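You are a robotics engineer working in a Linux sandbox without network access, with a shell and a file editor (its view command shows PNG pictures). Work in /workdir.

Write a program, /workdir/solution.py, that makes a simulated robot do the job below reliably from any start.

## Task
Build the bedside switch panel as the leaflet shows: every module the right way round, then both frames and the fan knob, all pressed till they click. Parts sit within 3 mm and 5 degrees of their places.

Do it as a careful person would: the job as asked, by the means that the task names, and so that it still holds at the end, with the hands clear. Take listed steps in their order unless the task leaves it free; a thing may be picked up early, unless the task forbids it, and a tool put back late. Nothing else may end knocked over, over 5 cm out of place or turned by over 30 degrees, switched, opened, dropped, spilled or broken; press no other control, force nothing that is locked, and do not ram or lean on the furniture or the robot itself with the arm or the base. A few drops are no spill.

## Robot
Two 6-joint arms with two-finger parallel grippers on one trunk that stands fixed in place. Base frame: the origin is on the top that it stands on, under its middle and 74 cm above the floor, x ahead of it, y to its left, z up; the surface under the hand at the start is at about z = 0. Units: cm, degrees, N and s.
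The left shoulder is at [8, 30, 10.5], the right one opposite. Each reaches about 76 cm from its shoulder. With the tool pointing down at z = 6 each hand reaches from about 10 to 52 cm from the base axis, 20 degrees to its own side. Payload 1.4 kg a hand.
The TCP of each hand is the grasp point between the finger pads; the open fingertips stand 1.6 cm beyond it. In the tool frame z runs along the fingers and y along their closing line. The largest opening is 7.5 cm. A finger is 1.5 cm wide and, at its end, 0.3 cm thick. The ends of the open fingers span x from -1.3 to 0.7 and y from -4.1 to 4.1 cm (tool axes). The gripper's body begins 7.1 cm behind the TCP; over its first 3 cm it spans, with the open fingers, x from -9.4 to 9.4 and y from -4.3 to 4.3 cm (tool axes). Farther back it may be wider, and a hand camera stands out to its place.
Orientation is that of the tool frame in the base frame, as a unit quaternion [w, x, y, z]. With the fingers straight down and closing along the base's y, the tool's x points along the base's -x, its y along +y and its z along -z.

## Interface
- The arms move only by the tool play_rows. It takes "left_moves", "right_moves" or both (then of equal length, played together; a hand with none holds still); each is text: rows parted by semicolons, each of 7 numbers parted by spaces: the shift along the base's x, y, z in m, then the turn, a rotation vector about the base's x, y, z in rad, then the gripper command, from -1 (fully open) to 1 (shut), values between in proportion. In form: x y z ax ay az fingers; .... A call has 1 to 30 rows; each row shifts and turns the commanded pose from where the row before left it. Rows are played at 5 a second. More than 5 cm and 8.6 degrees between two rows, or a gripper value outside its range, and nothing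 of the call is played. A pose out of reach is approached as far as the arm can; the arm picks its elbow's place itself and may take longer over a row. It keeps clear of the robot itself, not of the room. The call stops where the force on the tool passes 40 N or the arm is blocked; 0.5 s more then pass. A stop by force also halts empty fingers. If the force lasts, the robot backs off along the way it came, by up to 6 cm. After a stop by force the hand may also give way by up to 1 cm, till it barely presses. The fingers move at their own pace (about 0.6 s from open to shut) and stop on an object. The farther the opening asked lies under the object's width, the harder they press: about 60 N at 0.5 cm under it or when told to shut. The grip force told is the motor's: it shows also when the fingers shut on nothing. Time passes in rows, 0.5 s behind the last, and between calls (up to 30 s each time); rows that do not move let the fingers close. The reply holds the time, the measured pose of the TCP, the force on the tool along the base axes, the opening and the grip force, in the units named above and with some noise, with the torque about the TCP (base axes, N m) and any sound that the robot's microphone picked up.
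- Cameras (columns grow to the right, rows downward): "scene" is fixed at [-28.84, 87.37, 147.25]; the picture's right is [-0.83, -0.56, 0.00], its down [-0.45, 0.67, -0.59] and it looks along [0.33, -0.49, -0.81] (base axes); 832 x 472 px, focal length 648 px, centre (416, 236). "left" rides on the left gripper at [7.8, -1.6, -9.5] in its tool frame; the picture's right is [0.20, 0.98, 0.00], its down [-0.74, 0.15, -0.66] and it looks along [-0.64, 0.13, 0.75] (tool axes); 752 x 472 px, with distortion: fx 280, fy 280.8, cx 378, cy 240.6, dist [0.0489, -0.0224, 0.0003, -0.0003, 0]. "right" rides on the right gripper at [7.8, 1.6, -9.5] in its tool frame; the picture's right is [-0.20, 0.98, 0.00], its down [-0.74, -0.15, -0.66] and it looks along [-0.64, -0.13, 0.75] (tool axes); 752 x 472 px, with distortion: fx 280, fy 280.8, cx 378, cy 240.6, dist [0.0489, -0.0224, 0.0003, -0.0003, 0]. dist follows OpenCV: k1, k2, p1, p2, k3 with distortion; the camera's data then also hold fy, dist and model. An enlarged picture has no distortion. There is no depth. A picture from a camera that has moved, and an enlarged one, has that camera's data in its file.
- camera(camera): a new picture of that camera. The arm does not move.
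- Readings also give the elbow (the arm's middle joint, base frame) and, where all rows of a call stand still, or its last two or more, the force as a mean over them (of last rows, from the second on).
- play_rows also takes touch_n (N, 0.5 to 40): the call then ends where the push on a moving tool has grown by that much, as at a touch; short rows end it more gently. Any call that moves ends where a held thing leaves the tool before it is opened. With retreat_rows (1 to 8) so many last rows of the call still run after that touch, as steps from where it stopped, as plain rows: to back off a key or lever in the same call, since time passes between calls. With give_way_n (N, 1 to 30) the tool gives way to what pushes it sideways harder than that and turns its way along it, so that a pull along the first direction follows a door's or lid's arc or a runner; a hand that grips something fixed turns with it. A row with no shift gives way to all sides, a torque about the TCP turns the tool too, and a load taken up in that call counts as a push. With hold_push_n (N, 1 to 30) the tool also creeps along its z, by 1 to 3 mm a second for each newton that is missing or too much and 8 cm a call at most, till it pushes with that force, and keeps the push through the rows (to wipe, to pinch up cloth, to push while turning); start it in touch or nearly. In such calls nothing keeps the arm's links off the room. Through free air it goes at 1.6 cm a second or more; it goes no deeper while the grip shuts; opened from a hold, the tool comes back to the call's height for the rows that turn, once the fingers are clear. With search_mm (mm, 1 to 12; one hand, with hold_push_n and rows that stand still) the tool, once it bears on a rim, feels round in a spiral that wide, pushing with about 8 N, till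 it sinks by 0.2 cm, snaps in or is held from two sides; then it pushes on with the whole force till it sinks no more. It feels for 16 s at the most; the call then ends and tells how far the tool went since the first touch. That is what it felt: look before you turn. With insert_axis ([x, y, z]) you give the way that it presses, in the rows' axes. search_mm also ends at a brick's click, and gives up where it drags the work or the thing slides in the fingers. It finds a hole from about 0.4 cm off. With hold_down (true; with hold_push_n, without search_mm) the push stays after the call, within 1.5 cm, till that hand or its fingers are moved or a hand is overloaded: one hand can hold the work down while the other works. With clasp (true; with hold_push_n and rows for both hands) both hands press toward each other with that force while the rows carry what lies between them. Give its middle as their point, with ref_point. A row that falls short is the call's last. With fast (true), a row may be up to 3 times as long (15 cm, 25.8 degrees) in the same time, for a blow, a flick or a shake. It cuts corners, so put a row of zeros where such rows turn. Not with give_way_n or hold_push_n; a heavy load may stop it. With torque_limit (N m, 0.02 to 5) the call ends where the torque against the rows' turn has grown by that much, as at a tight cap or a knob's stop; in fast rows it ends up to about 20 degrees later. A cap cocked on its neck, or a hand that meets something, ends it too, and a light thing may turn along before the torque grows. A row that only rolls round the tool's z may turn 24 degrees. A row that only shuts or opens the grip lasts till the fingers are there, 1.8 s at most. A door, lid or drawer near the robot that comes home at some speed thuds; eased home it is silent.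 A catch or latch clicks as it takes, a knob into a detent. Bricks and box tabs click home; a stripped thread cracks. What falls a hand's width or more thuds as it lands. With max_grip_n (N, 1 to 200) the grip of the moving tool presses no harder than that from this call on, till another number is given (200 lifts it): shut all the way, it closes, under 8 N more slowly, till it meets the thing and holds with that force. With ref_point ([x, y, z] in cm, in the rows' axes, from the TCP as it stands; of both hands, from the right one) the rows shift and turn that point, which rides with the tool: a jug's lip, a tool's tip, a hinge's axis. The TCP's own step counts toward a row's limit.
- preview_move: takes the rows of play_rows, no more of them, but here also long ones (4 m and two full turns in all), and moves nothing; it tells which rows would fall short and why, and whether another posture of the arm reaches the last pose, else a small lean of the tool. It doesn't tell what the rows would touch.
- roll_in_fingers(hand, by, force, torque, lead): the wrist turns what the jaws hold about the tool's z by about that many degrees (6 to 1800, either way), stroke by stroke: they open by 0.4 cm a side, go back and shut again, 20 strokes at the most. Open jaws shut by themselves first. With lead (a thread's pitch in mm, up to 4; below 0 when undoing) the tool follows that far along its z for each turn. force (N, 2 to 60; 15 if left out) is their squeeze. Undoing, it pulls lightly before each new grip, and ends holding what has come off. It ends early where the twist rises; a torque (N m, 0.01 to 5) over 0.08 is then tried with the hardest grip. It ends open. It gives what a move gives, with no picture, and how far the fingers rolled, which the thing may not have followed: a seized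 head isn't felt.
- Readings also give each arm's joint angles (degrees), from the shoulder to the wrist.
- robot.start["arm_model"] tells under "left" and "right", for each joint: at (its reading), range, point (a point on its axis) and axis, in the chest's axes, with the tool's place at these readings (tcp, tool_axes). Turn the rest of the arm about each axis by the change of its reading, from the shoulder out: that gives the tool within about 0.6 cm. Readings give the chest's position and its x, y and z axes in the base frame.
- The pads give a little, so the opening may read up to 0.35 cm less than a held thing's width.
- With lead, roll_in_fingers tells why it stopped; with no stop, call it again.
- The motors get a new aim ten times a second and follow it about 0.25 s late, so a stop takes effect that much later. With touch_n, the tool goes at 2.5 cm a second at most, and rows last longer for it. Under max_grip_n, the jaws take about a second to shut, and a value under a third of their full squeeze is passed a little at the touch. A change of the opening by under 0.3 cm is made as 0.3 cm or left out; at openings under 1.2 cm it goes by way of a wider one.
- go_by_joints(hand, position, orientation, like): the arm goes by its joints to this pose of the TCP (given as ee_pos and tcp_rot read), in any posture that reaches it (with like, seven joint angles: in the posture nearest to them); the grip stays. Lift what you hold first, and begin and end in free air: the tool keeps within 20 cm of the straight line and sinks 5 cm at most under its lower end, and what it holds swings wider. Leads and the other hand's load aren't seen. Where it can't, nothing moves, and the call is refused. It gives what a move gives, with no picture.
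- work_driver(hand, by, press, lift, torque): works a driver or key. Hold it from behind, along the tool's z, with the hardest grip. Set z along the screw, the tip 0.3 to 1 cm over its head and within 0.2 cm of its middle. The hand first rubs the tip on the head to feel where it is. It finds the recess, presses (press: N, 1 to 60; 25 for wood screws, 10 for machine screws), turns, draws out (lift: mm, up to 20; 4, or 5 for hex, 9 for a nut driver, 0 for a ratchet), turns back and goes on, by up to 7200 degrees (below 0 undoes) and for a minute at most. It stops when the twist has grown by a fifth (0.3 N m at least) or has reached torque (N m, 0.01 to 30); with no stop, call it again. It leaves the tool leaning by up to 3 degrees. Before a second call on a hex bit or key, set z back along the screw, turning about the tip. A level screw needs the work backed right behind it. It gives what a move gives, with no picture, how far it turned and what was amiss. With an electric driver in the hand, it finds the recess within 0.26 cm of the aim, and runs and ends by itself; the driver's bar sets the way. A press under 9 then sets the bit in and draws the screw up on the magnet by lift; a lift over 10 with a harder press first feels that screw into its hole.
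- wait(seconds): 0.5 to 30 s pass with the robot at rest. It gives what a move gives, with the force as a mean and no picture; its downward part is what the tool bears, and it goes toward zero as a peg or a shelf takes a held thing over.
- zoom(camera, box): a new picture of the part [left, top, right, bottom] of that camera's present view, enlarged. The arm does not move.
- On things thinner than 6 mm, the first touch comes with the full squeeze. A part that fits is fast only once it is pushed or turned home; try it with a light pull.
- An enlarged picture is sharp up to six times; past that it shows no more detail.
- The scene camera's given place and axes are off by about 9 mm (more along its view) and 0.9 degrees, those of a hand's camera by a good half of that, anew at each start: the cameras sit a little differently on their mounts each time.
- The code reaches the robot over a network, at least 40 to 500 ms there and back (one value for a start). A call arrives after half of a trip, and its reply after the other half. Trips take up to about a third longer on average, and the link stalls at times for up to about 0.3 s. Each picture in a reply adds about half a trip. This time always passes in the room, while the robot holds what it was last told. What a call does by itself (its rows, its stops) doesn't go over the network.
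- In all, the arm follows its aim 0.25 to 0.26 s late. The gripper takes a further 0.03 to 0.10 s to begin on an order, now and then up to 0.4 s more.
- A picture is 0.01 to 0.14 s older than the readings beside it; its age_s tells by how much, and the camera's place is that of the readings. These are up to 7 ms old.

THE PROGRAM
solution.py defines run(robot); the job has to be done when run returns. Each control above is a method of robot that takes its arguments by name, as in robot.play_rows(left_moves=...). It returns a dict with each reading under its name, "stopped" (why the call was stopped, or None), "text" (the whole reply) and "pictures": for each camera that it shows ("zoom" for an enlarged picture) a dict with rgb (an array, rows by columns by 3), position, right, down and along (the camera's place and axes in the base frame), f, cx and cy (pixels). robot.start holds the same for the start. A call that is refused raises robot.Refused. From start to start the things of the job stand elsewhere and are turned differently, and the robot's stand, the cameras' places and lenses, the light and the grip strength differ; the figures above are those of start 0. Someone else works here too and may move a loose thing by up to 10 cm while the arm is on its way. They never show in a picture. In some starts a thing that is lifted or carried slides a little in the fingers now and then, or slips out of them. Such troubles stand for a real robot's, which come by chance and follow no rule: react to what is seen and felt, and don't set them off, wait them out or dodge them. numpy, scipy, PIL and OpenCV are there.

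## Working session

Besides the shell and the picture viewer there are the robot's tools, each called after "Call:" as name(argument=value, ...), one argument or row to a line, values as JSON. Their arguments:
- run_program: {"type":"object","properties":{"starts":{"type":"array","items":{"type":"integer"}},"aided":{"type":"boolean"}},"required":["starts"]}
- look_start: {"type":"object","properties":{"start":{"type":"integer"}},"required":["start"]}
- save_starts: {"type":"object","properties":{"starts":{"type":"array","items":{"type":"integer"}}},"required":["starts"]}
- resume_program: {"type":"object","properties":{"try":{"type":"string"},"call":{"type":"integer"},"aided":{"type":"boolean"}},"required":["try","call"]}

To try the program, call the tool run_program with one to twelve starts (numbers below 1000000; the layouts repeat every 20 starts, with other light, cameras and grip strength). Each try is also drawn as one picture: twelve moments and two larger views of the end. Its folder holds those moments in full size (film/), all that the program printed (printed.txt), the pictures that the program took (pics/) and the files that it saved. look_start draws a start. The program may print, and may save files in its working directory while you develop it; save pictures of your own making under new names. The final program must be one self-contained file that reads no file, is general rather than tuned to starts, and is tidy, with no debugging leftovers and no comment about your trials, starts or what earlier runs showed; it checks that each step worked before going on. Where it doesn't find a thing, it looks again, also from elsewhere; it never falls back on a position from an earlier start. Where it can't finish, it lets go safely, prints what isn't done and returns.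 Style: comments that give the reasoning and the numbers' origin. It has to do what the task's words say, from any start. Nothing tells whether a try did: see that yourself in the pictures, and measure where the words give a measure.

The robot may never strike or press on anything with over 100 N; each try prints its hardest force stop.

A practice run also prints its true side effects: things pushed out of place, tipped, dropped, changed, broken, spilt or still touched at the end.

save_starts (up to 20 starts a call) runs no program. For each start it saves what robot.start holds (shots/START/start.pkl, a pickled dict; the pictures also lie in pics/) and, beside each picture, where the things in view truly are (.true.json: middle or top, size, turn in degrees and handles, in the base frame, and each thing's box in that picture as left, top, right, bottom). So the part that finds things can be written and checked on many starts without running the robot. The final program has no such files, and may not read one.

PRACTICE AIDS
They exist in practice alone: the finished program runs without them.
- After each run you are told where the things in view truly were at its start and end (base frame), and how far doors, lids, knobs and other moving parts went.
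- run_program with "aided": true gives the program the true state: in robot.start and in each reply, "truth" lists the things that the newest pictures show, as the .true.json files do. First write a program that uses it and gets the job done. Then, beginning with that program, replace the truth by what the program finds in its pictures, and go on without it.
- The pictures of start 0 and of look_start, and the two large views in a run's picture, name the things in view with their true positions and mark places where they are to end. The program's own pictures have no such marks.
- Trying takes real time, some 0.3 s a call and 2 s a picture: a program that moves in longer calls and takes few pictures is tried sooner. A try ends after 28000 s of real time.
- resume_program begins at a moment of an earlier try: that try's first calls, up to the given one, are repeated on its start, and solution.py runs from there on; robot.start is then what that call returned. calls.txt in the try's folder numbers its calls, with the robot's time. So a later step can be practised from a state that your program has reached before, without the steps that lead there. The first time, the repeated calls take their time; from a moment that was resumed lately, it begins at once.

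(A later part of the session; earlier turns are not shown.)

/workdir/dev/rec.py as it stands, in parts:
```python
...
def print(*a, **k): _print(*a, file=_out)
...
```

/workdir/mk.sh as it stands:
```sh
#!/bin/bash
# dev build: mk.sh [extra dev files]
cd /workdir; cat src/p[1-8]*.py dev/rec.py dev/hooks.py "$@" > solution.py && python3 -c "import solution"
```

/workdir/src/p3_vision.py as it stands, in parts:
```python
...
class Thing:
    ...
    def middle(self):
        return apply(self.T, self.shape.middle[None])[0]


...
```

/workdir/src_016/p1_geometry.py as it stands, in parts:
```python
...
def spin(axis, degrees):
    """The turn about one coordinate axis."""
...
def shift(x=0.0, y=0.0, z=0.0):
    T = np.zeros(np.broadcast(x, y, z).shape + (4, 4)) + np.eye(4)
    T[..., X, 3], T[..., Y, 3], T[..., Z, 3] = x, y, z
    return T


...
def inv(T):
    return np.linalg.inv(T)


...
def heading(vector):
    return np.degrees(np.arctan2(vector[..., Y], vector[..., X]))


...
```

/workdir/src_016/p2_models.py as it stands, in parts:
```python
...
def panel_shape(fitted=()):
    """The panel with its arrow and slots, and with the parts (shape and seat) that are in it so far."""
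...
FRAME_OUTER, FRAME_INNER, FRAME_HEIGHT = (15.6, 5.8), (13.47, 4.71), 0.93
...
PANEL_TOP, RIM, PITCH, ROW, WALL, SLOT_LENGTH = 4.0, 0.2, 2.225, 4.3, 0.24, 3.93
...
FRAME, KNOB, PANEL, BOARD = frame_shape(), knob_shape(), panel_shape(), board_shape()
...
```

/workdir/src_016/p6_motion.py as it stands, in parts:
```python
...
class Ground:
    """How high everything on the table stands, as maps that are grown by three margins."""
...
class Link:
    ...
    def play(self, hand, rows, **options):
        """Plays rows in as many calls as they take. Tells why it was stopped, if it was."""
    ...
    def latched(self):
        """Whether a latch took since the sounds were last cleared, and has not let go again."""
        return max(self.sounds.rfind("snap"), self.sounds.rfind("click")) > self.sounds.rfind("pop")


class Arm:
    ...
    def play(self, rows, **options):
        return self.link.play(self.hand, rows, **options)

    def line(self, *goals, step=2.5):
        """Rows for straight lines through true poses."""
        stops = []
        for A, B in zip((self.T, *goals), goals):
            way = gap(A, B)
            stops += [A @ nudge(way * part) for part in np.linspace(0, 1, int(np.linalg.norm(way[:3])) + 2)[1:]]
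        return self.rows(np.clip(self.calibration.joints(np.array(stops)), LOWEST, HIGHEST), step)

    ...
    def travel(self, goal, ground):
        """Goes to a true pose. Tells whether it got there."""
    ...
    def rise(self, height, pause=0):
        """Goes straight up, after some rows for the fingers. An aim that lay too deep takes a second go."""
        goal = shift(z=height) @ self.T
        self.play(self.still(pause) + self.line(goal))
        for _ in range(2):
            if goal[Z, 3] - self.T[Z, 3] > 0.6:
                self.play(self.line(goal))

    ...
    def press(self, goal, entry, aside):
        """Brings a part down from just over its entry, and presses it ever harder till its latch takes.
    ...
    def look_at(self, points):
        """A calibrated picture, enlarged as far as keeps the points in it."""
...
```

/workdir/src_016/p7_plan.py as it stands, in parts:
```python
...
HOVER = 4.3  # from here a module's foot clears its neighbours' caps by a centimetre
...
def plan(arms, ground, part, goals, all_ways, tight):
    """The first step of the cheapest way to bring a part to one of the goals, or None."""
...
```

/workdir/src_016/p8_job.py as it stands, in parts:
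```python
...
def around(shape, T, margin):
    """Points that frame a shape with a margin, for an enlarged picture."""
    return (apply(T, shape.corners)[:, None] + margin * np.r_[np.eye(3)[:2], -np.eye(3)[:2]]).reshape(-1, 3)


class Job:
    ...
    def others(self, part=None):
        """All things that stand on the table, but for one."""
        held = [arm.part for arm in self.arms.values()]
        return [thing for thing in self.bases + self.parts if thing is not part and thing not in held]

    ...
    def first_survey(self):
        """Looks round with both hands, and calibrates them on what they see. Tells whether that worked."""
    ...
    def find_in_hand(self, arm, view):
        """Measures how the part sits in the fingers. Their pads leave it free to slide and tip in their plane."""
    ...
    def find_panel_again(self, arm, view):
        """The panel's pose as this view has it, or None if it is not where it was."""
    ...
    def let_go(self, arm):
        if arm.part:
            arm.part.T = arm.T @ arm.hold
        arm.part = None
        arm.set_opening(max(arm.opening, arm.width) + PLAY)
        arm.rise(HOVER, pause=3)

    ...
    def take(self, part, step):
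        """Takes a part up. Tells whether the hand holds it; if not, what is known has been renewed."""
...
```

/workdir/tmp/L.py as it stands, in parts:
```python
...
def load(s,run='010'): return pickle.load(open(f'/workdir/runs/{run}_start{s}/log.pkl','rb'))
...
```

```bash
cd /workdir; cat tmp/tr.py tmp/ins.py tmp/pr.py; ls runs | tail -20; grep -n "STEP" runs/016_start6/dev.txt | head -40
```

```text
import pickle,sys,numpy as np
D=pickle.load(open(f'/workdir/runs/{sys.argv[1]}/log.pkl','rb'))
rng=[tuple(map(int,a.split('-'))) for a in sys.argv[3:]]
for e in D['log']:
    if any(a<=e['n']<=b for a,b in rng) and e['name']=='play_rows':
        r=e['reply'];h='left' if 'left_moves' in e['kw'] else 'right'
        T=[t for t in r.get('truth',[]) if sys.argv[2] in t['name']]
        T.sort(key=lambda t:np.linalg.norm(np.subtract(t['centre'],r[h+'_ee_pos'])))
        print(e['n'],r[h+'_ee_pos'],r[h+'_wrist_force'],r.get('heard',''),[[t[k] for k in ('centre','yaw','tilt','foot_top_z')] for t in T][:1] )
print([(t['name'],t['size'],t['foot_top_z']) for t in D['log'][-3]['reply']['truth']])
# one line per guide_in
import sys,re
for run in sys.argv[1:]:
    L=open(f'/workdir/runs/{run}/dev.txt').read().split('\n');out=None
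    for l in L+['STEP']:
        if l.startswith('STEP'):
            if out: print(run[4:],out)
            out=None
            m=re.match(r'STEP #(\d+) t(\d+) (\w+) \((\w+)\) (\w+) (IN|via) (\S+) (\S+)',l)
            if m and m[6]=='IN': out='#%s %s %s %s'%(m[1],m[3][:3],m[5][0],m[8])
        elif out:
            if re.match(r'  #\d+ panel',l): out+=' |P'+l.split()[2][1:]
            elif l.startswith('SURVEY'): out+=' SURV'
            elif l.startswith('  off'):
                v=[float(x) for x in l[l.index('[')+1:l.index(']')].split()]
                out+=' %.1f'%v[2] if v[2]>1.3 else ' (%.1f)'%v[2]
            elif l.startswith('    #'):
                if 'searc' in l: out+=' S'
                if 'blocked' in l: out+=' BLK'
                if 'heard' in l:
                    F=re.search(r'F \[(.*?)\]',l)[1].split(',')[2];out+=' %s@%.0f'%(l.split('heard: ')[1].split(':')[0][:12].replace(' ',''),float(F))
# per insertion: height over seat (truth) and force
import pickle,sys,re,numpy as np
NAME={'regulator':'fan reg','knob':'fan knob','frame':'cover'};SEAT={'regulator':4.2,'frame':4.5,'knob':6.2}
for run in sys.argv[1:]:
    D=pickle.load(open(f'/workdir/runs/{run}/log.pkl','rb'));L={e['n']:e for e in D['log']}
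    st=[re.match(r'STEP #(\d+) t(\d+) (\w+) \((\w+)\) (\w+) (IN|via) (\S+) (\S+)',l) for l in open(f'/workdir/runs/{run}/dev.txt') if l.startswith('STEP #')]
    for m,nx in zip(st,[int(m[1]) for m in st[1:]]+[max(L)]):
        if m[6]!='IN' or (m[3]=='frame' and len(sys.argv)>2): continue
        h=m[5];out=[];done=D['states'][int(m[1])]['done']
        for n in range(int(m[1])+1,nx+1):
            e=L[n];r=e['reply']
            if e['name']!='play_rows' or h+'_moves' not in e['kw']: continue
            T=[t for t in r.get('truth',[]) if NAME.get(m[3],m[3]) in t['name'] and np.linalg.norm(np.subtract(t['centre'],r[h+'_ee_pos']))<4]
            P=[t for t in r.get('truth',[]) if 'panel' in t['name']]
            if not T or not P or np.abs(np.subtract(P[0]['centre'],T[0]['centre'])[:2]).max()>8.5: continue
            T.sort(key=lambda t:np.linalg.norm(np.subtract(t['centre'],r[h+'_ee_pos'])[:2]))
            z=T[0]['centre'][2]-SEAT.get(m[3],3.7)
            if z<1.6: out.append('%s%.0f/%.0f%s'%('S' if 'search_mm' in e['kw'] else '',z*10,r[h+'_wrist_force'][2],{'snap':'!','pop':'P'}.get(r.get('heard',''),r.get('heard',''))))
        if out: print(run[9:],'#'+m[1],done,h[0],m[8],' '.join(out[:22]))
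013_start4
014_start1
014_start2
014_start4
014_start5
015_start0
015_start1
015_start2
016_start1
016_start12
016_start13
016_start15
016_start17
016_start2
016_start3
016_start4
016_start5
016_start6
016_start7
016_start9
4:STEP #38 t52 regulator (regulator) right IN 4 5 w4.5 sure [ 32.91 -34.86   3.12] [32.12 -1.34  5.27] c0.6
12:STEP #56 t102 lamp (lamp) left IN 5 5 w4.5 sure [26.18 16.72  2.38] [32.42  2.02  5.27] c0.6
22:STEP #77 t138 lamp (lamp) left IN 5 5 w4.5 sure [33.81 30.79  2.65] [32.63  4.11  5.27] c0.6
30:STEP #95 t169 privacy (privacy) left IN 10 10 w4.5 sure [25.86 23.73  2.44] [31.56 -4.68  5.27] c0.9
39:STEP #114 t199 lamp (lamp) right via -31 55 w4.5 ? [ 23.72 -32.75   1.85] [ 29.   -31.2    4.04] c4.4
42:STEP #126 t225 lamp (lamp) right IN -1 0 w4.5 ? [ 29.12 -31.24   2.42] [31.24 -6.98  5.27] c0.5
44:STEP #128 t233 lamp (lamp) right IN 0 0 w4.5 sure [ 29.15 -31.17   2.4 ] [31.24 -6.98  5.27] c0.5
54:STEP #148 t272 blank (blank) left IN 0 0 w4.5 sure [34.   16.2   2.42] [23.57  0.79  5.27] c0.5
64:STEP #170 t308 service (service) right IN 5 5 w4.5 sure [ 26.11 -25.71   2.41] [23.84  2.99  5.27] c0.6
76:STEP #193 t347 charger (charger) left via -31 55 w4.5 ? [24.72 32.26  1.95] [25.2  21.4   4.04] c4.1
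79:STEP #205 t372 charger (charger) left IN 1 0 w4.5 ? [25.67 21.38  2.42] [24.12  5.28  5.27] c0.4
81:STEP #207 t374 charger (charger) left IN -6 -5 w4.5 sure [25.81 21.6   2.46] [24.12  5.28  5.27] c0.9
90:STEP #226 t406 lamp (lamp) right via 39 39 w4.5 ? [ 37.91 -16.92   1.64] [ 31.8  -24.78   1.93] c7.8
93:STEP #239 t432 lamp (lamp) right via -30 55 w4.5 ? [ 31.88 -26.39   1.81] [ 32.2  -19.8    4.04] c4.1
96:STEP #251 t456 lamp (lamp) right IN -1 0 w4.5 ? [ 32.33 -19.37   2.42] [23.16 -1.43  5.27] c0.5
98:STEP #253 t462 lamp (lamp) right IN 2 0 w4.5 sure [ 32.42 -19.26   2.39] [23.16 -1.43  5.27] c0.5
108:STEP #273 t499 socket (socket) left IN 6 5 w4.5 sure [33.96 23.4   2.44] [22.86 -4.71  5.27] c0.6
116:STEP #292 t532 frame (frame) right IN 5 5 w5.8 sure [ 43.57 -26.3    2.05] [31.99 -1.47  4.97] c0.6
153:STEP #441 t763 frame (frame) right IN 5 5 w5.8 sure [31.99 -1.11  4.9 ] [31.92 -1.2   4.97] c0.7
193:STEP #591 t1003 frame (frame) right IN 5 5 w5.8 sure [31.63 -1.36  5.9 ] [31.93 -1.2   4.97] c0.7
232:STEP #667 t1189 frame (frame) right IN 7 5 w5.8 sure [31.93 -1.35  6.61] [31.93 -1.2   4.97] c0.6
236:STEP #712 t1250 frame (frame) left IN 5 5 w5.8 sure [43.49 23.63  1.94] [32.08 -1.39  4.97] c0.8
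277:STEP #784 t1445 frame (frame) left IN 9 5 w5.8 sure [31.94 -1.58  5.71] [32.06 -1.37  4.97] c0.8
314:STEP #849 t1614 frame (frame) left IN 12 10 w5.8 sure [31.99 -1.43  5.69] [31.93 -1.49  4.97] c0.8
353:STEP #920 t1790 frame (frame) left IN 12 10 w5.8 sure [31.91 -1.53  5.78] [32.04 -1.42  4.97] c0.8
390:STEP #998 t1979 frame (frame) left IN 10 10 w5.8 sure [32.01 -1.39  6.  ] [32.04 -1.43  4.97] c0.8
429:STEP #1062 t2143 frame (frame) left IN 12 10 w5.8 sure [31.99 -1.51  5.7 ] [32.06 -1.4   4.97] c0.8
469:STEP #1133 t2320 frame (frame) left IN 13 10 w5.8 sure [31.67 -1.51  5.95] [32.02 -1.43  4.97] c0.8
508:STEP #1209 t2507 frame (frame) left IN 11 10 w5.8 sure [31.97 -1.39  5.97] [32.05 -1.41  4.97] c0.8
```

```bash
cd /workdir; cat shots/6/pics/000_scene.true.json | python3 -c "
import json,sys
d=json.load(sys.stdin)
print(type(d))
L=d if isinstance(d,list) else d.get('things',d)
for t in L: print(t)
"
```

```text
<class 'dict'>
{'name': 'switch panel', 'centre': [27.8, -0.9, 2.1], 'size': [20.0, 19.0, 4.2], 'yaw': -97.0, 'tilt': 0, 'foot_top_z': [0.0, 4.2], 'box': [357, 182, 505, 324]}
{'name': 'lamp switch', 'centre': [23.8, -32.7, 1.8], 'size': [2.2, 4.5, 3.3], 'yaw': -174.0, 'tilt': 86, 'foot_top_z': [0.7, 3.0], 'box': [612, 282, 645, 305]}
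{'name': 'lamp switch', 'centre': [33.9, 30.5, 2.5], 'size': [2.2, 4.5, 3.3], 'yaw': -90.0, 'tilt': 0, 'foot_top_z': [0.8, 4.1], 'box': [233, 182, 254, 213]}
{'name': 'fan regulator', 'centre': [33.0, -34.7, 3.0], 'size': [4.4, 4.5, 4.4], 'yaw': -161.0, 'tilt': 0, 'foot_top_z': [0.8, 5.2], 'box': [625, 220, 662, 255]}
{'name': 'privacy switch', 'centre': [25.9, 23.5, 2.5], 'size': [2.2, 4.5, 3.3], 'yaw': -90.0, 'tilt': 0, 'foot_top_z': [0.8, 4.1], 'box': [268, 233, 288, 264]}
{'name': 'lamp switch', 'centre': [25.9, 16.5, 2.5], 'size': [2.2, 4.5, 3.3], 'yaw': -90.0, 'tilt': 0, 'foot_top_z': [0.8, 4.1], 'box': [312, 237, 331, 267]}
{'name': 'charger module', 'centre': [24.5, 32.1, 1.8], 'size': [2.2, 4.5, 3.3], 'yaw': -136.0, 'tilt': 86, 'foot_top_z': [0.7, 3.0], 'box': [207, 237, 242, 270]}
{'name': 'service switch', 'centre': [26.1, -25.7, 2.5], 'size': [2.2, 4.5, 3.3], 'yaw': -92.0, 'tilt': 0, 'foot_top_z': [0.8, 4.1], 'box': [578, 258, 596, 289]}
{'name': 'blank module', 'centre': [33.9, 16.0, 2.5], 'size': [2.2, 4.5, 3.3], 'yaw': -90.0, 'tilt': 0, 'foot_top_z': [0.8, 4.1], 'box': [322, 190, 340, 221]}
{'name': 'lamp switch', 'centre': [37.8, -17.0, 1.8], 'size': [2.2, 4.5, 3.3], 'yaw': -167.0, 'tilt': 86, 'foot_top_z': [0.7, 3.0], 'box': [518, 189, 548, 214]}
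{'name': 'socket module', 'centre': [33.9, 23.2, 2.5], 'size': [4.4, 4.5, 3.3], 'yaw': -90.0, 'tilt': 0, 'foot_top_z': [0.8, 4.1], 'box': [271, 186, 303, 218]}
{'name': 'cover frame', 'centre': [43.4, 23.5, 2.1], 'size': [15.6, 5.8, 1.0], 'yaw': -90.0, 'tilt': 0, 'foot_top_z': [1.6, 2.6], 'box': [246, 129, 343, 171]}
{'name': 'cover frame', 'centre': [43.6, -26.2, 2.1], 'size': [15.6, 5.8, 1.0], 'yaw': -92.0, 'tilt': 0, 'foot_top_z': [1.6, 2.6], 'box': [542, 152, 639, 196]}
{'name': 'fan knob', 'centre': [22.9, -21.3, 1.7], 'size': [2.8, 2.8, 1.8], 'yaw': -64.0, 'tilt': 0, 'foot_top_z': [0.8, 2.6], 'box': [547, 284, 567, 303]}
{'name': 'parts board', 'centre': [35.1, -25.9, 0.8], 'size': [22.0, 26.0, 1.6], 'yaw': -92.0, 'tilt': 0, 'foot_top_z': [0.0, 1.6], 'box': [513, 145, 654, 310]}
{'name': 'parts board', 'centre': [34.9, 23.5, 0.8], 'size': [22.0, 26.0, 1.6], 'yaw': -90.0, 'tilt': 0, 'foot_top_z': [0.0, 1.6], 'box': [211, 125, 363, 283]}
```

```bash
cd /workdir; python3 tmp/tr.py 016_start6 "cover" 300-335; sed -n 116,130p runs/016_start6/dev.txt | cut -c1-200; grep -n -i "frame" runs/013_start0/dev.txt | head -20
```

```text
300 [32.05, -1.97, 10.95] [-0.5, -1.3, -0.3]  [[[31.9, -1.6, 9.2], -97.0, 1, [8.7, 9.8]]]
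302 [32.12, -1.8, 8.65] [1.1, 0.1, 0.7]  [[[32.0, -1.5, 7.0], -97.0, 1, [6.3, 7.6]]]
303 [32.16, -1.77, 8.35] [0.3, 0.4, 0.3]  [[[32.1, -1.5, 6.6], -97.0, 1, [6.0, 7.3]]]
304 [32.21, -1.84, 6.68] [-0.6, -0.1, 0.3]  [[[32.1, -1.5, 5.0], -97.0, 1, [4.4, 5.6]]]
305 [32.19, -1.83, 6.3] [0.1, -0.1, 1.0]  [[[32.1, -1.5, 4.6], -97.0, 1, [4.0, 5.1]]]
306 [32.04, -1.71, 6.15] [1.2, 1.9, 9.3]  [[[32.1, -1.5, 4.5], -97.0, 0, [4.0, 5.0]]]
307 [32.04, -1.74, 6.1] [-0.6, -1.2, 10.7]  [[[32.1, -1.5, 4.5], -97.0, 0, [4.0, 5.0]]]
308 [32.07, -1.78, 6.03] [-1.8, -2.2, 14.3]  [[[32.1, -1.5, 4.5], -97.0, 0, [4.0, 5.0]]]
309 [32.09, -1.79, 5.99] [-0.9, 0.8, 21.3]  [[[32.1, -1.5, 4.5], -97.0, 0, [4.0, 5.0]]]
310 [31.94, -1.78, 5.87] [-0.6, 0.0, 24.2]  [[[32.1, -1.5, 4.5], -97.0, 0, [4.0, 5.0]]]
311 [31.86, -1.81, 5.76] [1.8, 1.0, 28.2]  [[[32.1, -1.5, 4.5], -97.0, 0, [4.0, 5.0]]]
312 [31.91, -1.94, 5.35] [-0.3, 0.1, 33.8]  [[[32.1, -1.5, 4.5], -97.0, 0, [4.0, 5.0]]]
313 [32.19, -1.82, 6.15] [-0.8, 0.6, 3.5]  [[[32.1, -1.5, 4.5], -97.0, 0, [4.0, 5.0]]]
314 [32.14, -1.86, 5.7] [-1.0, -0.4, 0.2]  [[[32.1, -1.5, 4.5], -97.0, 0, [4.0, 5.0]]]
315 [32.15, -1.82, 5.71] [-1.1, -1.8, 0.3]  [[[32.1, -1.5, 4.5], -97.0, 0, [4.0, 5.0]]]
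316 [32.16, -1.82, 5.71] [-1.0, -0.8, 0.6]  [[[32.1, -1.5, 4.5], -97.0, 0, [4.0, 5.0]]]
317 [32.15, -1.81, 5.64] [-1.9, -1.2, 8.0]  [[[32.1, -1.5, 4.5], -97.0, 0, [4.0, 5.0]]]
318 [32.1, -1.78, 5.6] [-1.5, -1.6, 12.6]  [[[32.1, -1.5, 4.5], -97.0, 0, [4.0, 5.1]]]
319 [32.06, -1.74, 5.55] [-1.3, 0.2, 17.7]  [[[32.1, -1.5, 4.5], -97.0, 0, [4.0, 5.0]]]
320 [32.06, -1.76, 5.5] [-2.6, -1.9, 18.7]  [[[32.1, -1.5, 4.5], -97.0, 0, [4.0, 5.0]]]
321 [32.01, -1.79, 5.43] [-0.5, -0.3, 24.2]  [[[32.1, -1.5, 4.5], -97.0, 0, [4.0, 5.0]]]
322 [31.79, -1.83, 4.92] [0.3, -2.0, 26.9]  [[[32.1, -1.5, 4.5], -97.0, 0, [4.0, 5.0]]]
323 [31.9, -1.94, 4.87] [-1.2, -0.8, 32.5]  [[[32.1, -1.5, 4.5], -97.0, 0, [4.0, 5.0]]]
324 [32.17, -1.79, 5.68] [-0.7, -1.1, 3.3]  [[[32.1, -1.5, 4.5], -97.0, 0, [4.0, 5.0]]]
325 [32.37, -1.69, 9.2] [-1.7, -2.0, -1.8]  [[[32.3, -1.3, 8.0], -97.0, 0, [7.4, 8.5]]]
326 [32.28, -1.94, 9.62] [2.6, 2.7, -0.1]  [[[32.2, -1.6, 8.4], -97.0, 1, [7.8, 8.9]]]
327 [32.14, -1.89, 9.92] [0.4, 0.4, -1.0]  [[[32.1, -1.6, 8.7], -97.0, 1, [8.1, 9.3]]]
329 [31.87, -1.7, 8.49] [0.9, 1.2, 1.1]  [[[31.9, -1.5, 7.3], -97.0, 1, [6.7, 7.9]]]
330 [31.99, -1.76, 8.15] [-0.9, -0.4, 0.6]  [[[31.9, -1.5, 7.0], -97.0, 1, [6.4, 7.6]]]
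331 [32.09, -1.7, 6.12] [-1.7, -2.1, -0.6]  [[[32.0, -1.4, 4.9], -97.0, 1, [4.4, 5.5]]]
332 [32.06, -1.68, 5.91] [0.2, 0.9, -0.8]  [[[32.0, -1.4, 4.7], -97.0, 1, [4.1, 5.3]]]
333 [32.11, -1.71, 5.64] [-1.9, -0.7, 6.0]  [[[32.0, -1.4, 4.5], -97.0, 0, [4.0, 5.0]]]
334 [32.07, -1.67, 5.6] [2.9, 2.1, 14.2]  [[[32.0, -1.4, 4.5], -97.0, 0, [4.0, 5.0]]]
335 [32.04, -1.68, 5.53] [-0.8, -0.4, 15.5]  [[[32.0, -1.4, 4.5], -97.0, 0, [4.0, 5.0]]]
[('switch panel', [20.0, 19.0, 4.2], [0.0, 4.2]), ('lamp switch', [2.2, 4.5, 3.3], [2.0, 5.3]), ('lamp switch', [2.2, 4.5, 3.3], [2.0, 5.3]), ('fan regulator', [4.4, 4.5, 4.4], [2.0, 6.4]), ('privacy switch', [2.2, 4.5, 3.3], [2.0, 5.3]), ('lamp switch', [2.2, 4.5, 3.3], [2.0, 5.3]), ('charger module', [2.2, 4.5, 3.3], [2.0, 5.3]), ('service switch', [2.2, 4.5, 3.3], [2.0, 5.3]), ('blank module', [2.2, 4.5, 3.3], [2.0, 5.3]), ('lamp switch', [2.2, 4.5, 3.3], [2.1, 5.4]), ('socket module', [4.4, 4.5, 3.3], [2.0, 5.3]), ('cover frame', [15.6, 5.8, 1.0], [5.0, 6.0]), ('cover frame', [15.6, 5.8, 1.0], [4.0, 5.0]), ('fan knob', [2.8, 2.8, 1.8], [0.8, 2.6]), ('parts board', [22.0, 26.0, 1.6], [0.0, 1.6]), ('parts board', [22.0, 26.0, 1.6], [0.0, 1.6])]
STEP #292 t532 frame (frame) right IN 5 5 w5.8 sure [ 43.57 -26.3    2.05] [31.99 -1.47  4.97] c0.6
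  #295 again 0.80 196 [ 0.22  0.02 -0.06 -0.15 -0.59  0.2 ]
  #301 hand 0.87 187 [-0.03  0.08  0.   -0.06  0.02 -0.65]
  #301 panel 0.76 327 [-0.22 -0.01  0.1   0.09  0.26 -0.02] [0.53 0.61]
  off [ 0.01  0.07  2.35  0.04  0.03 -0.5 ] 
  off [ 0.04  0.03  2.05 -0.07  0.11 -0.09] 
  off [-0.   -0.   -0.15  0.13 -0.52 -0.01] 
  off [ 0.02 -0.02 -0.18 -0.14 -0.14 -0.02] 
  #328 hand 0.88 184 [-0.07 -0.05  0.07  0.21 -0.41  0.26]
  #328 panel 0.76 323 [ 0.   -0.09  0.13  0.01  0.27  0.09] [0.52 0.58]
  off [ 0.02  0.15  2.68 -0.35 -0.09  0.29] 
  off [-0.03  0.02  2.34 -0.26  0.   -0.03] 
  off [ 0.08 -0.02 -0.12 -0.21 -0.97  0.05] 
  off [ 0.09 -0.04 -0.14 -0.3  -0.73  0.04] 
  #355 hand 0.88 186 [-0.01  0.08 -0.05  0.36  0.36  0.  ]grep: runs/013_start0/dev.txt: No such file or directory
```

View /workdir/start0/pics/000_scene.png

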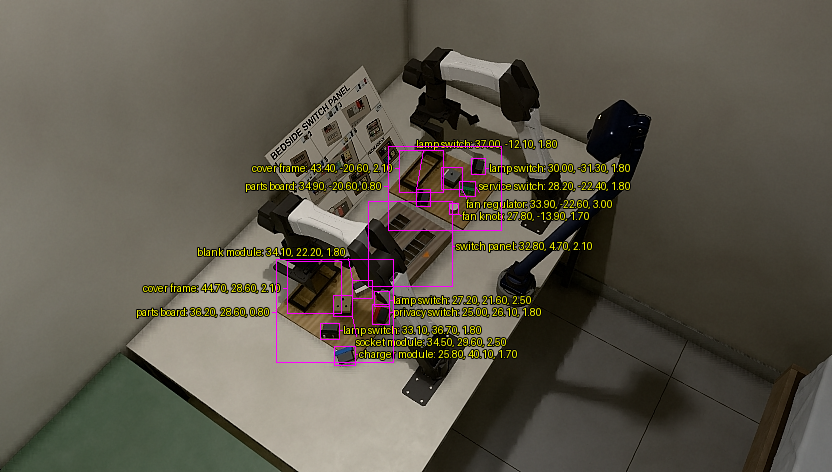

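```bash
cd /workdir; cat > dev/x_frames.py <<'EOF'

def _run(R):
    R.loud = True
    job = Job(R); job.first_survey()
    k = int(os.getcwd().split("start")[-1])
    frames = sorted([p for p in job.parts if p.kind == "frame"], key=lambda p: p.middle[1])  # right, left
    order = {6: [(0, (1, -1)), (1, (1, -1))], 4: [(1, (-1, 1)), (0, (1, -1))], 2: [(1, (1, -1)), (0, (1, -1))]}[k]
    used = []
    for f, rows in order:
        part = frames[f]
        rows = [v for v in rows if v not in used]
        seat = lambda v: shift(0, v * ROW, FRAME_HEIGHT + 0.04)
        goals = job.panel.T @ seat(rows[0]) @ spin(Z, np.array([0, 180.]))
        step = plan(list(job.arms.values()), Ground(job.others(part)), part, goals, False, False)
        if not job.take(part, step): print("take failed"); continue
        arm = step.arm; rel = inv(job.panel.T) @ step.place
        for v in rows:
            rel[1, 3] = v * ROW
            print("TRY frame", ["right", "left"][f], "row", v, "turn", round(heading(rel[:3, 0])))
            arm.travel(shift(z=HOVER) @ job.panel.T @ rel @ inv(arm.hold), Ground(job.others()))
            view = arm.look_at(np.r_[around(part.shape, arm.T @ arm.hold, 1.0), around(part.shape, job.panel.T @ rel, 4.0)])
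            job.find_in_hand(arm, view); panel = job.find_panel_again(arm, view)
            goal = panel @ rel @ inv(arm.hold); job.link.sounds = ""
            for over in (1.0, 0.5): arm.play(arm.line(shift(z=1.4 + over) @ goal))
            print("height", arm.press(goal, 1.4, np.zeros(3)), job.link.sounds)
            if job.link.latched():
                job.let_go(arm); used.append(v); job.parts.remove(part); job.fitted.append((FRAME, seat(v))); job.panel.shape = panel_shape(job.fitted); break
            arm.rise(HOVER)
        else:
            print("no snap; stop"); return
EOF
./mk.sh dev/x_frames.py
```

```text
(no output)
```

Call:
run_program(
  starts=[6,4,2],
  aided=true,
)

```text
start 6: the program ran to its end; ended at 142 s after 81 calls; force stops 0; side effects: panel frame is still touched; picture: runs/017_start6/film.png
truly, at the start (base frame, cm): switch panel middle [27.8, -0.9, 2.1], turned -97.0 degrees; lamp switch middle [23.8, -32.7, 1.8], turned -174.0 degrees; lamp switch middle [33.9, 30.5, 2.5], turned -90.0 degrees; fan regulator middle [33.0, -34.7, 3.0], turned -161.0 degrees; privacy switch middle [25.9, 23.5, 2.5], turned -90.0 degrees; lamp switch middle [25.9, 16.5, 2.5], turned -90.0 degrees; charger module middle [24.5, 32.1, 1.8], turned -136.0 degrees; service switch middle [26.1, -25.7, 2.5], turned -92.0 degrees; blank module middle [33.9, 16.0, 2.5], turned -90.0 degrees; lamp switch middle [37.8, -17.0, 1.8], turned -167.0 degrees; socket module middle [33.9, 23.2, 2.5], turned -90.0 degrees; cover frame middle [43.4, 23.5, 2.1], turned -90.0 degrees; cover frame middle [43.6, -26.2, 2.1], turned -92.0 degrees; fan knob middle [22.9, -21.3, 1.7], turned -64.0 degrees; parts board middle [35.1, -25.9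, 0.8], turned -92.0 degrees; parts board middle [34.9, 23.5, 0.8], turned -90.0 degrees
truly, at the end (base frame, cm): switch panel middle [27.8, -0.9, 2.1], turned -97.0 degrees; lamp switch middle [23.8, -32.7, 1.8], turned -174.0 degrees; lamp switch middle [33.9, 30.5, 2.5], turned -90.0 degrees; fan regulator middle [33.0, -34.7, 3.0], turned -161.0 degrees; privacy switch middle [25.9, 23.5, 2.5], turned -90.0 degrees; charger module middle [24.5, 32.1, 1.8], turned -136.0 degrees; service switch middle [26.1, -25.7, 2.5], turned -92.0 degrees; blank module middle [33.9, 16.0, 2.5], turned -90.0 degrees; lamp switch middle [37.8, -17.0, 1.8], turned -167.0 degrees; socket module middle [33.9, 23.2, 2.5], turned -90.0 degrees; cover frame middle [23.5, -0.2, 9.2], turned 83.0 degrees; cover frame middle [32.1, -1.4, 4.5], turned -97.0 degrees; fan knob middle [22.9, -21.3, 1.7], turned -64.0 degrees; parts board middle [35.1, -25.9, 0.8], turned -92.0 degrees; parts board middle [34.9, 23.5, 0.8], turned -90.0 degrees; leaflet middle [60.1, -5.6, 13.3], turned -91.0 degrees

start 4: the program ran to its end; ended at 130 s after 96 calls; force stops 0; side effects: none; picture: runs/017_start4/film.png
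truly, at the start (base frame, cm): switch panel middle [33.8, -2.2, 2.1], turned -94.0 degrees; lamp switch middle [33.7, 31.7, 2.5], turned -89.0 degrees; fan regulator middle [33.9, -27.5, 3.0], turned -90.0 degrees; privacy switch middle [25.8, 24.6, 2.5], turned -89.0 degrees; lamp switch middle [27.1, 16.7, 1.8], turned -156.0 degrees; charger module middle [25.7, 31.6, 2.5], turned -89.0 degrees; service switch middle [28.3, -29.7, 1.8], turned 71.0 degrees; blank module middle [33.9, 17.2, 2.5], turned -89.0 degrees; lamp switch middle [29.9, -18.9, 1.8], turned 178.0 degrees; socket module middle [33.8, 24.4, 2.5], turned -89.0 degrees; cover frame middle [43.3, 24.8, 2.1], turned -89.0 degrees; cover frame middle [43.4, -25.5, 2.1], turned -90.0 degrees; fan knob middle [25.9, -18.5, 1.7], turned -90.0 degrees; parts board middle [34.8, 24.7, 0.8], turned -89.0 degrees; parts board middle [34.9, -25.5, 0.8], turned -90.0 degrees; leaflet middle [60.9, 7.6, 13.3], turned -95.0 degrees
truly, at the end (base frame, cm): switch panel middle [33.8, -2.2, 2.1], turned -94.0 degrees; lamp switch middle [24.2, -36.1, 1.8], turned -80.0 degrees; lamp switch middle [33.7, 31.7, 2.5], turned -89.0 degrees; fan regulator middle [33.9, -27.5, 3.0], turned -90.0 degrees; privacy switch middle [25.8, 24.6, 2.5], turned -89.0 degrees; lamp switch middle [27.1, 16.7, 1.8], turned -156.0 degrees; charger module middle [25.7, 31.6, 2.5], turned -89.0 degrees; service switch middle [28.3, -29.7, 1.8], turned 71.0 degrees; blank module middle [33.9, 17.2, 2.5], turned -89.0 degrees; socket module middle [33.8, 24.4, 2.5], turned -89.0 degrees; cover frame middle [38.0, -2.5, 4.5], turned -94.0 degrees; cover frame middle [29.5, -2.0, 4.5], turned 87.0 degrees; parts board middle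 [34.8, 24.7, 0.8], turned -89.0 degrees; parts board middle [34.9, -25.5, 0.8], turned -90.0 degrees; leaflet middle [60.9, 7.6, 13.3], turned -95.0 degrees

start 2: the program ran to its end; ended at 134 s after 97 calls; force stops 0; side effects: none; picture: runs/017_start2/film.png
truly, at the start (base frame, cm): switch panel middle [36.1, -1.3, 2.1], turned -98.0 degrees; lamp switch middle [26.8, -33.0, 1.8], turned -123.0 degrees; lamp switch middle [33.9, 30.5, 2.5], turned -90.0 degrees; fan regulator middle [33.9, -27.5, 3.0], turned -90.0 degrees; privacy switch middle [24.0, 23.2, 1.8], turned 167.0 degrees; lamp switch middle [25.9, 16.5, 2.5], turned -90.0 degrees; charger module middle [23.5, 32.8, 1.8], turned -169.0 degrees; service switch middle [25.9, -25.5, 2.5], turned -90.0 degrees; blank module middle [30.6, 16.4, 1.8], turned -177.0 degrees; lamp switch middle [33.9, -18.5, 2.5], turned -90.0 degrees; socket module middle [33.9, 23.2, 2.5], turned -90.0 degrees; cover frame middle [43.4, 23.5, 2.1], turned -90.0 degrees; cover frame middle [43.4, -25.5, 2.1], turned -90.0 degrees; fan knob middle [28.5, -17.7, 1.7], turned 9.0 degrees; parts board middle [34.9, -25.5, 0.8], turned -90.0 degrees; parts board middle [34.9, 23.5, 0.8], turned -90.0 degrees
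truly, at the end (base frame, cm): switch panel middle [36.1, -1.3, 2.1], turned -98.0 degrees; lamp switch middle [33.9, 30.5, 2.5], turned -90.0 degrees; fan regulator middle [33.9, -27.5, 3.0], turned -90.0 degrees; privacy switch middle [24.0, 23.2, 1.8], turned 167.0 degrees; lamp switch middle [25.9, 16.5, 2.5], turned -90.0 degrees; charger module middle [23.5, 32.8, 1.8], turned -169.0 degrees; blank module middle [30.6, 16.4, 1.8], turned -177.0 degrees; socket module middle [33.9, 23.2, 2.5], turned -90.0 degrees; cover frame middle [31.8, -0.7, 4.5], turned -98.0 degrees; cover frame middle [40.4, -1.9, 4.5], turned -98.0 degrees; fan knob middle [28.5, -17.7, 1.7], turned 9.0 degrees; leaflet middle [59.7, 5.1, 13.3], turned -91.0 degrees; parts board middle [34.9, 23.5, 0.8], turned -90.0 degrees; parts board middle [34.9, -25.5, 0.8], turned -90.0 degrees
```

```bash
cd /workdir; for s in 6 4 2; do echo == $s; grep -E "TRY|height|heard|no snap|Trace|Error" runs/017_start$s/dev.txt | cut -c1-170; done
```

```text
== 6
TRY frame right row 1 turn 180
    #55 t95 right=2 p [31.89, -1.63, 5.58] F [1.1, 1.2, 23.4] w 5.69 52.6  heard: snap
height -0.004345056019688265 snap
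TRY frame left row -1 turn 0
height 0.13735326136989823 
no snap; stop
== 4
TRY frame left row -1 turn 180
height 0.15792092965246507 
TRY frame left row 1 turn 180
    #72 t93 left_=3 p [37.91, -4.14, 6.32] F [2.8, -1.9, 21.7] w 5.67 59.2  heard: snap
height -0.13987655895433004 snap
TRY frame right row -1 turn 0
    #93 t125 right=2 p [28.27, 0.11, 6.16] F [0.9, -0.8, 22.6] w 5.7 58.9  heard: snap
height -0.1422457955569998 snap
== 2
TRY frame left row 1 turn 180
height 0.1620542158003211 
TRY frame left row -1 turn 180
    #72 t98 left_=3 p [32.02, -0.58, 5.65] F [-2.1, 2.4, 23.2] w 5.7 58.0  heard: snap
height -0.14382710363020745 snap
TRY frame right row 1 turn 180
    #94 t129 right=3 p [40.41, -2.68, 5.39] F [1.6, 0.9, 24.2] w 5.7 58.1  heard: snap
height -0.10834159780592056 snap
```

```bash
cd /workdir; python3 tmp/tr.py 017_start6 "cover" 48-57 70-81 | cut -c1-140| head -40; python3 tmp/tr.py 017_start4 "cover" 48-73 | cut -c1-140 | grep -v panel
```

```text
48 [32.01, -1.73, 7.61] [0.3, -0.5, 0.0]  [[[32.0, -1.5, 6.3], -97.0, 1, [5.7, 6.9]]]
49 [32.16, -1.5, 6.54] [1.3, 1.9, 0.5]  [[[32.1, -1.3, 5.1], -97.0, 1, [4.6, 5.7]]]
50 [32.24, -1.53, 6.03] [-1.0, -1.0, 3.7]  [[[32.1, -1.3, 4.7], -97.0, 1, [4.1, 5.3]]]
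51 [32.12, -1.68, 5.93] [-1.9, -1.5, 7.0]  [[[32.0, -1.4, 4.7], -97.0, 1, [4.1, 5.2]]]
52 [32.01, -1.57, 5.87] [-0.6, -1.1, 11.3]  [[[32.1, -1.4, 4.6], -97.0, 0, [4.1, 5.1]]]
53 [32.0, -1.54, 5.8] [0.2, -0.7, 16.5]  [[[32.1, -1.4, 4.6], -97.0, 0, [4.1, 5.1]]]
54 [32.06, -1.59, 5.76] [0.0, 0.4, 20.4]  [[[32.1, -1.4, 4.6], -97.0, 0, [4.1, 5.1]]]
55 [31.89, -1.63, 5.58] [1.1, 1.2, 23.4] snap [[[32.1, -1.4, 4.5], -97.0, 0, [4.0, 5.0]]]
56 [32.07, -1.61, 5.87] [2.2, 1.5, 5.2]  [[[32.1, -1.4, 4.5], -97.0, 0, [4.0, 5.0]]]
57 [32.02, -1.72, 9.0] [-1.4, -1.8, -1.6]  [[[32.1, -1.4, 4.5], -97.0, 0, [4.0, 5.0]]]
70 [24.07, -0.59, 6.9] [0.2, 1.0, 0.3]  [[[23.5, -0.1, 5.3], 83.0, 1, [4.7, 5.9]]]
71 [24.02, -0.55, 6.51] [0.1, -0.1, 0.9]  [[[23.5, -0.1, 4.9], 83.0, 1, [4.3, 5.4]]]
72 [23.91, -0.61, 6.28] [-0.8, 2.1, 4.3]  [[[23.4, -0.1, 4.7], 83.0, 0, [4.2, 5.2]]]
73 [23.96, -0.59, 6.25] [-0.3, 0.6, 11.4]  [[[23.4, -0.1, 4.7], 83.0, 0, [4.2, 5.2]]]
74 [23.93, -0.61, 6.21] [-0.9, -0.5, 15.3]  [[[23.4, -0.1, 4.7], 83.0, 0, [4.2, 5.2]]]
75 [23.9, -0.62, 6.17] [0.4, -1.0, 18.2]  [[[23.4, -0.1, 4.7], 83.0, 0, [4.2, 5.2]]]
76 [23.92, -0.59, 6.16] [-0.6, 0.3, 22.5]  [[[23.4, -0.1, 4.7], 83.0, 0, [4.2, 5.2]]]
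77 [23.87, -0.59, 6.12] [0.4, 0.4, 25.7]  [[[23.4, -0.1, 4.7], 83.0, 0, [4.2, 5.2]]]
78 [23.83, -0.41, 5.73] [0.0, 1.1, 27.6]  [[[23.4, -0.1, 4.7], 83.0, 0, [4.2, 5.2]]]
79 [23.99, -0.57, 6.32] [0.4, 0.1, 0.1]  [[[23.4, -0.1, 4.7], 83.0, 0, [4.2, 5.2]]]
80 [24.06, -0.67, 9.55] [1.1, -0.9, -0.3]  [[[23.5, -0.2, 7.9], 83.0, 0, [7.4, 8.4]]]
81 [24.04, -0.64, 10.89] [0.9, -1.0, -0.7]  [[[23.5, -0.2, 9.2], 83.0, 0, [8.7, 9.8]]]
[('switch panel', [20.0, 19.0, 4.2], [0.0, 4.2]), ('lamp switch', [2.2, 4.5, 3.3], [0.7, 3.0]), ('lamp switch', [2.2, 4.5, 3.3], [0.8, 4.1])
48 [29.5, -3.62, 9.42] [0.3, -0.4, 0.9]  [[[29.5, -1.9, 7.1], -94.0, 1, [6.5, 7.7]]]
49 [29.51, -3.55, 8.46] [2.0, -1.7, 0.3]  [[[29.4, -1.9, 6.1], -94.0, 1, [5.5, 6.7]]]
50 [29.41, -3.38, 7.08] [1.5, -1.2, -0.1]  [[[29.3, -1.7, 4.8], -94.0, 1, [4.2, 5.4]]]
51 [29.39, -3.4, 7.04] [2.0, -2.9, 2.7]  [[[29.3, -1.7, 4.7], -94.0, 1, [4.1, 5.3]]]
52 [29.24, -3.42, 6.88] [-1.9, 3.2, 5.0]  [[[29.3, -1.7, 4.7], -94.0, 1, [4.1, 5.3]]]
53 [29.28, -3.41, 6.84] [-0.4, 1.9, 9.1]  [[[29.3, -1.7, 4.7], -94.0, 1, [4.2, 5.2]]]
54 [29.3, -3.4, 6.81] [-0.2, -1.1, 15.4]  [[[29.3, -1.7, 4.7], -94.0, 1, [4.1, 5.3]]]
55 [29.28, -3.41, 6.76] [-0.8, -0.1, 20.1]  [[[29.3, -1.7, 4.7], -94.0, 1, [4.2, 5.2]]]
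56 [29.19, -3.42, 6.67] [-1.4, 0.3, 20.3]  [[[29.3, -1.7, 4.7], -94.0, 1, [4.1, 5.3]]]
57 [29.15, -3.32, 6.49] [-2.6, 0.5, 26.1]  [[[29.3, -1.7, 4.7], -94.0, 0, [4.2, 5.2]]]
58 [29.08, -3.27, 6.04] [-0.9, -0.7, 29.8]  [[[29.3, -1.7, 4.7], -94.0, 1, [4.1, 5.3]]]
59 [29.42, -3.34, 7.0] [0.4, -0.8, 2.2]  [[[29.3, -1.7, 4.7], -94.0, 1, [4.1, 5.3]]]
60 [29.39, -3.44, 10.61] [-0.6, -0.8, -0.2]  [[[29.5, -1.8, 8.3], -94.0, 1, [7.7, 8.8]]]
61 [29.45, -3.3, 11.46] [0.0, -1.1, -0.6]  [[[29.5, -1.8, 9.1], -94.0, 1, [8.6, 9.7]]]
62 [39.62, -5.07, 8.87] [-2.6, 3.6, -1.8]  [[[39.7, -3.7, 6.6], -93.0, 2, [5.9, 7.3]]]
64 [37.85, -3.37, 8.93] [-3.5, 3.2, -1.2]  [[[37.8, -1.9, 6.7], -93.0, 2, [6.0, 7.5]]]
65 [37.79, -3.98, 8.55] [-1.9, 3.0, -1.5]  [[[37.8, -2.4, 6.3], -94.0, 1, [5.7, 6.9]]]
66 [37.99, -4.06, 7.2] [-0.7, 0.9, -0.9]  [[[37.9, -2.5, 5.0], -94.0, 1, [4.4, 5.6]]]
67 [38.14, -4.11, 7.0] [1.5, -1.6, 1.8]  [[[38.1, -2.5, 4.7], -94.0, 1, [4.1, 5.3]]]
68 [37.96, -4.18, 6.77] [-0.7, 1.5, 5.1]  [[[38.0, -2.5, 4.6], -94.0, 0, [4.1, 5.2]]]
69 [37.99, -4.16, 6.66] [1.6, -0.6, 12.8]  [[[38.0, -2.5, 4.6], -94.0, 0, [4.1, 5.1]]]
70 [38.03, -4.12, 6.6] [1.1, -1.0, 15.7]  [[[38.0, -2.5, 4.6], -94.0, 0, [4.1, 5.1]]]
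71 [37.9, -4.18, 6.53] [0.7, -0.1, 18.7]  [[[38.0, -2.5, 4.6], -94.0, 0, [4.1, 5.1]]]
72 [37.91, -4.14, 6.32] [2.8, -1.9, 21.7] snap [[[38.1, -2.5, 4.5], -94.0, 0, [4.0, 5.0]]]
73 [38.07, -4.09, 6.71] [-1.8, 1.8, 0.0]  [[[38.1, -2.5, 4.5], -94.0, 0, [4.0, 5.0]]]
```

```bash
cd /workdir; python3 tmp/tr.py 017_start2 "cover" 48-73 86-95| cut -c1-140 | grep -v panel; python3 tmp/tr.py 017_start4 "cover" 86-94 | cut -c1-140 | grep -v panel
```

```text
48 [40.69, -1.78, 8.34] [1.5, -0.4, 0.2]  [[[40.3, -1.8, 6.9], -98.0, 1, [6.3, 7.5]]]
49 [40.72, -1.89, 7.5] [4.5, -3.6, 1.4]  [[[40.5, -1.8, 6.0], -98.0, 1, [5.3, 6.6]]]
50 [40.91, -1.69, 6.32] [0.7, -0.8, -0.1]  [[[40.5, -1.7, 4.8], -98.0, 1, [4.2, 5.5]]]
51 [40.91, -1.67, 6.31] [0.9, -1.7, 1.9]  [[[40.5, -1.7, 4.8], -98.0, 1, [4.2, 5.4]]]
52 [40.88, -1.62, 6.07] [-0.2, 0.8, 7.0]  [[[40.5, -1.7, 4.7], -98.0, 0, [4.2, 5.2]]]
53 [40.83, -1.63, 6.03] [1.1, -1.2, 12.5]  [[[40.5, -1.7, 4.7], -98.0, 0, [4.2, 5.2]]]
54 [40.76, -1.63, 5.92] [-1.9, 1.7, 13.5]  [[[40.5, -1.7, 4.7], -98.0, 0, [4.2, 5.2]]]
55 [40.71, -1.62, 5.86] [-2.3, 2.7, 17.0]  [[[40.5, -1.7, 4.7], -98.0, 0, [4.2, 5.2]]]
56 [40.69, -1.48, 5.68] [-0.1, 0.9, 21.2]  [[[40.5, -1.7, 4.7], -98.0, 0, [4.2, 5.2]]]
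57 [40.65, -1.46, 5.56] [0.0, -0.2, 27.4]  [[[40.5, -1.7, 4.7], -98.0, 0, [4.2, 5.2]]]
58 [40.58, -1.39, 5.07] [1.7, -1.2, 30.1]  [[[40.5, -1.7, 4.7], -98.0, 0, [4.2, 5.2]]]
59 [40.84, -1.75, 6.13] [-1.1, 1.6, -0.4]  [[[40.6, -1.7, 4.7], -98.0, 0, [4.2, 5.2]]]
60 [40.97, -1.72, 9.62] [-2.0, 1.8, -1.9]  [[[40.7, -1.7, 8.2], -98.0, 1, [7.6, 8.8]]]
61 [40.91, -1.65, 10.64] [-1.9, 1.1, -1.2]  [[[40.6, -1.6, 9.2], -98.0, 1, [8.6, 9.8]]]
62 [32.43, -0.65, 9.99] [2.3, -2.1, -0.2]  [[[32.1, -0.6, 8.5], -98.0, 1, [7.9, 9.1]]]
64 [32.2, -0.59, 8.36] [2.4, -1.8, 0.0]  [[[31.9, -0.6, 6.9], -98.0, 1, [6.3, 7.6]]]
65 [32.09, -0.67, 7.99] [2.5, -2.6, 0.5]  [[[31.9, -0.6, 6.6], -98.0, 1, [5.9, 7.2]]]
66 [32.27, -0.73, 6.61] [-0.8, 0.1, 0.0]  [[[31.9, -0.7, 5.2], -98.0, 0, [4.6, 5.8]]]
67 [32.27, -0.62, 6.11] [1.1, -1.7, 0.4]  [[[31.9, -0.7, 4.7], -98.0, 0, [4.1, 5.3]]]
68 [32.21, -0.63, 5.95] [0.9, -0.2, 7.9]  [[[31.9, -0.7, 4.6], -98.0, 0, [4.1, 5.1]]]
69 [32.14, -0.66, 5.88] [1.5, -0.7, 14.0]  [[[31.9, -0.7, 4.6], -98.0, 0, [4.1, 5.1]]]
70 [32.14, -0.56, 5.83] [-1.6, 0.8, 14.1]  [[[31.9, -0.7, 4.6], -98.0, 0, [4.1, 5.1]]]
71 [32.03, -0.63, 5.78] [0.0, 1.4, 18.7]  [[[31.9, -0.7, 4.6], -98.0, 0, [4.1, 5.1]]]
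72 [32.02, -0.58, 5.65] [-2.1, 2.4, 23.2] snap [[[31.8, -0.7, 4.5], -98.0, 0, [4.0, 5.0]]]
73 [32.22, -0.59, 5.88] [-2.3, 1.2, 1.8]  [[[31.8, -0.7, 4.5], -98.0, 0, [4.0, 5.0]]]
86 [40.62, -2.56, 8.45] [0.1, 0.3, -0.1]  [[[40.3, -1.9, 7.1], -99.0, 1, [6.5, 7.7]]]
87 [40.58, -2.58, 7.56] [1.3, -0.1, 0.1]  [[[40.2, -2.0, 6.2], -99.0, 1, [5.6, 6.9]]]
88 [40.73, -2.52, 6.09] [0.6, -0.3, -0.2]  [[[40.4, -1.9, 4.8], -98.0, 0, [4.3, 5.3]]]
89 [40.7, -2.55, 5.94] [-0.5, 0.6, 3.5]  [[[40.4, -1.9, 4.6], -98.0, 0, [4.1, 5.2]]]
90 [40.59, -2.53, 5.82] [-2.7, -0.1, 7.2]  [[[40.4, -1.9, 4.6], -98.0, 0, [4.1, 5.1]]]
91 [40.61, -2.58, 5.77] [-0.7, 0.1, 12.4]  [[[40.3, -1.9, 4.6], -98.0, 0, [4.1, 5.1]]]
92 [40.54, -2.55, 5.73] [-0.7, -2.0, 14.7]  [[[40.3, -1.9, 4.6], -98.0, 0, [4.1, 5.1]]]
93 [40.54, -2.57, 5.66] [-0.4, -0.8, 18.9]  [[[40.4, -1.9, 4.6], -98.0, 0, [4.1, 5.1]]]
94 [40.41, -2.68, 5.39] [1.6, 0.9, 24.2] snap [[[40.4, -1.9, 4.5], -98.0, 0, [4.0, 5.0]]]
95 [40.67, -2.53, 5.76] [-1.4, -0.4, 3.3]  [[[40.4, -1.9, 4.5], -98.0, 0, [4.0, 5.0]]]
86 [28.32, -0.04, 9.25] [2.1, 2.2, 1.7]  [[[29.4, -2.0, 7.2], 86.0, 1, [6.6, 7.8]]]
87 [28.46, -0.13, 8.43] [-0.2, 1.0, 0.4]  [[[29.4, -2.0, 6.4], 87.0, 1, [5.8, 7.1]]]
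88 [28.47, -0.11, 6.71] [0.6, 0.4, 0.0]  [[[29.5, -2.0, 4.7], 87.0, 1, [4.1, 5.3]]]
89 [28.42, -0.07, 6.65] [0.8, -0.6, 6.0]  [[[29.5, -2.0, 4.7], 87.0, 1, [4.1, 5.3]]]
90 [28.4, -0.06, 6.48] [-0.9, -0.7, 9.2]  [[[29.4, -2.0, 4.6], 87.0, 0, [4.1, 5.1]]]
91 [28.28, 0.04, 6.42] [1.1, 1.0, 13.8]  [[[29.4, -2.0, 4.6], 87.0, 0, [4.1, 5.1]]]
92 [28.4, -0.07, 6.32] [-0.7, -0.8, 16.6]  [[[29.4, -2.0, 4.6], 87.0, 0, [4.1, 5.1]]]
93 [28.27, 0.11, 6.16] [0.9, -0.8, 22.6] snap [[[29.5, -2.0, 4.5], 87.0, 0, [4.0, 5.0]]]
94 [28.41, -0.07, 6.46] [1.6, 1.5, 4.8]  [[[29.5, -2.0, 4.5], 87.0, 0, [4.0, 5.0]]]
```

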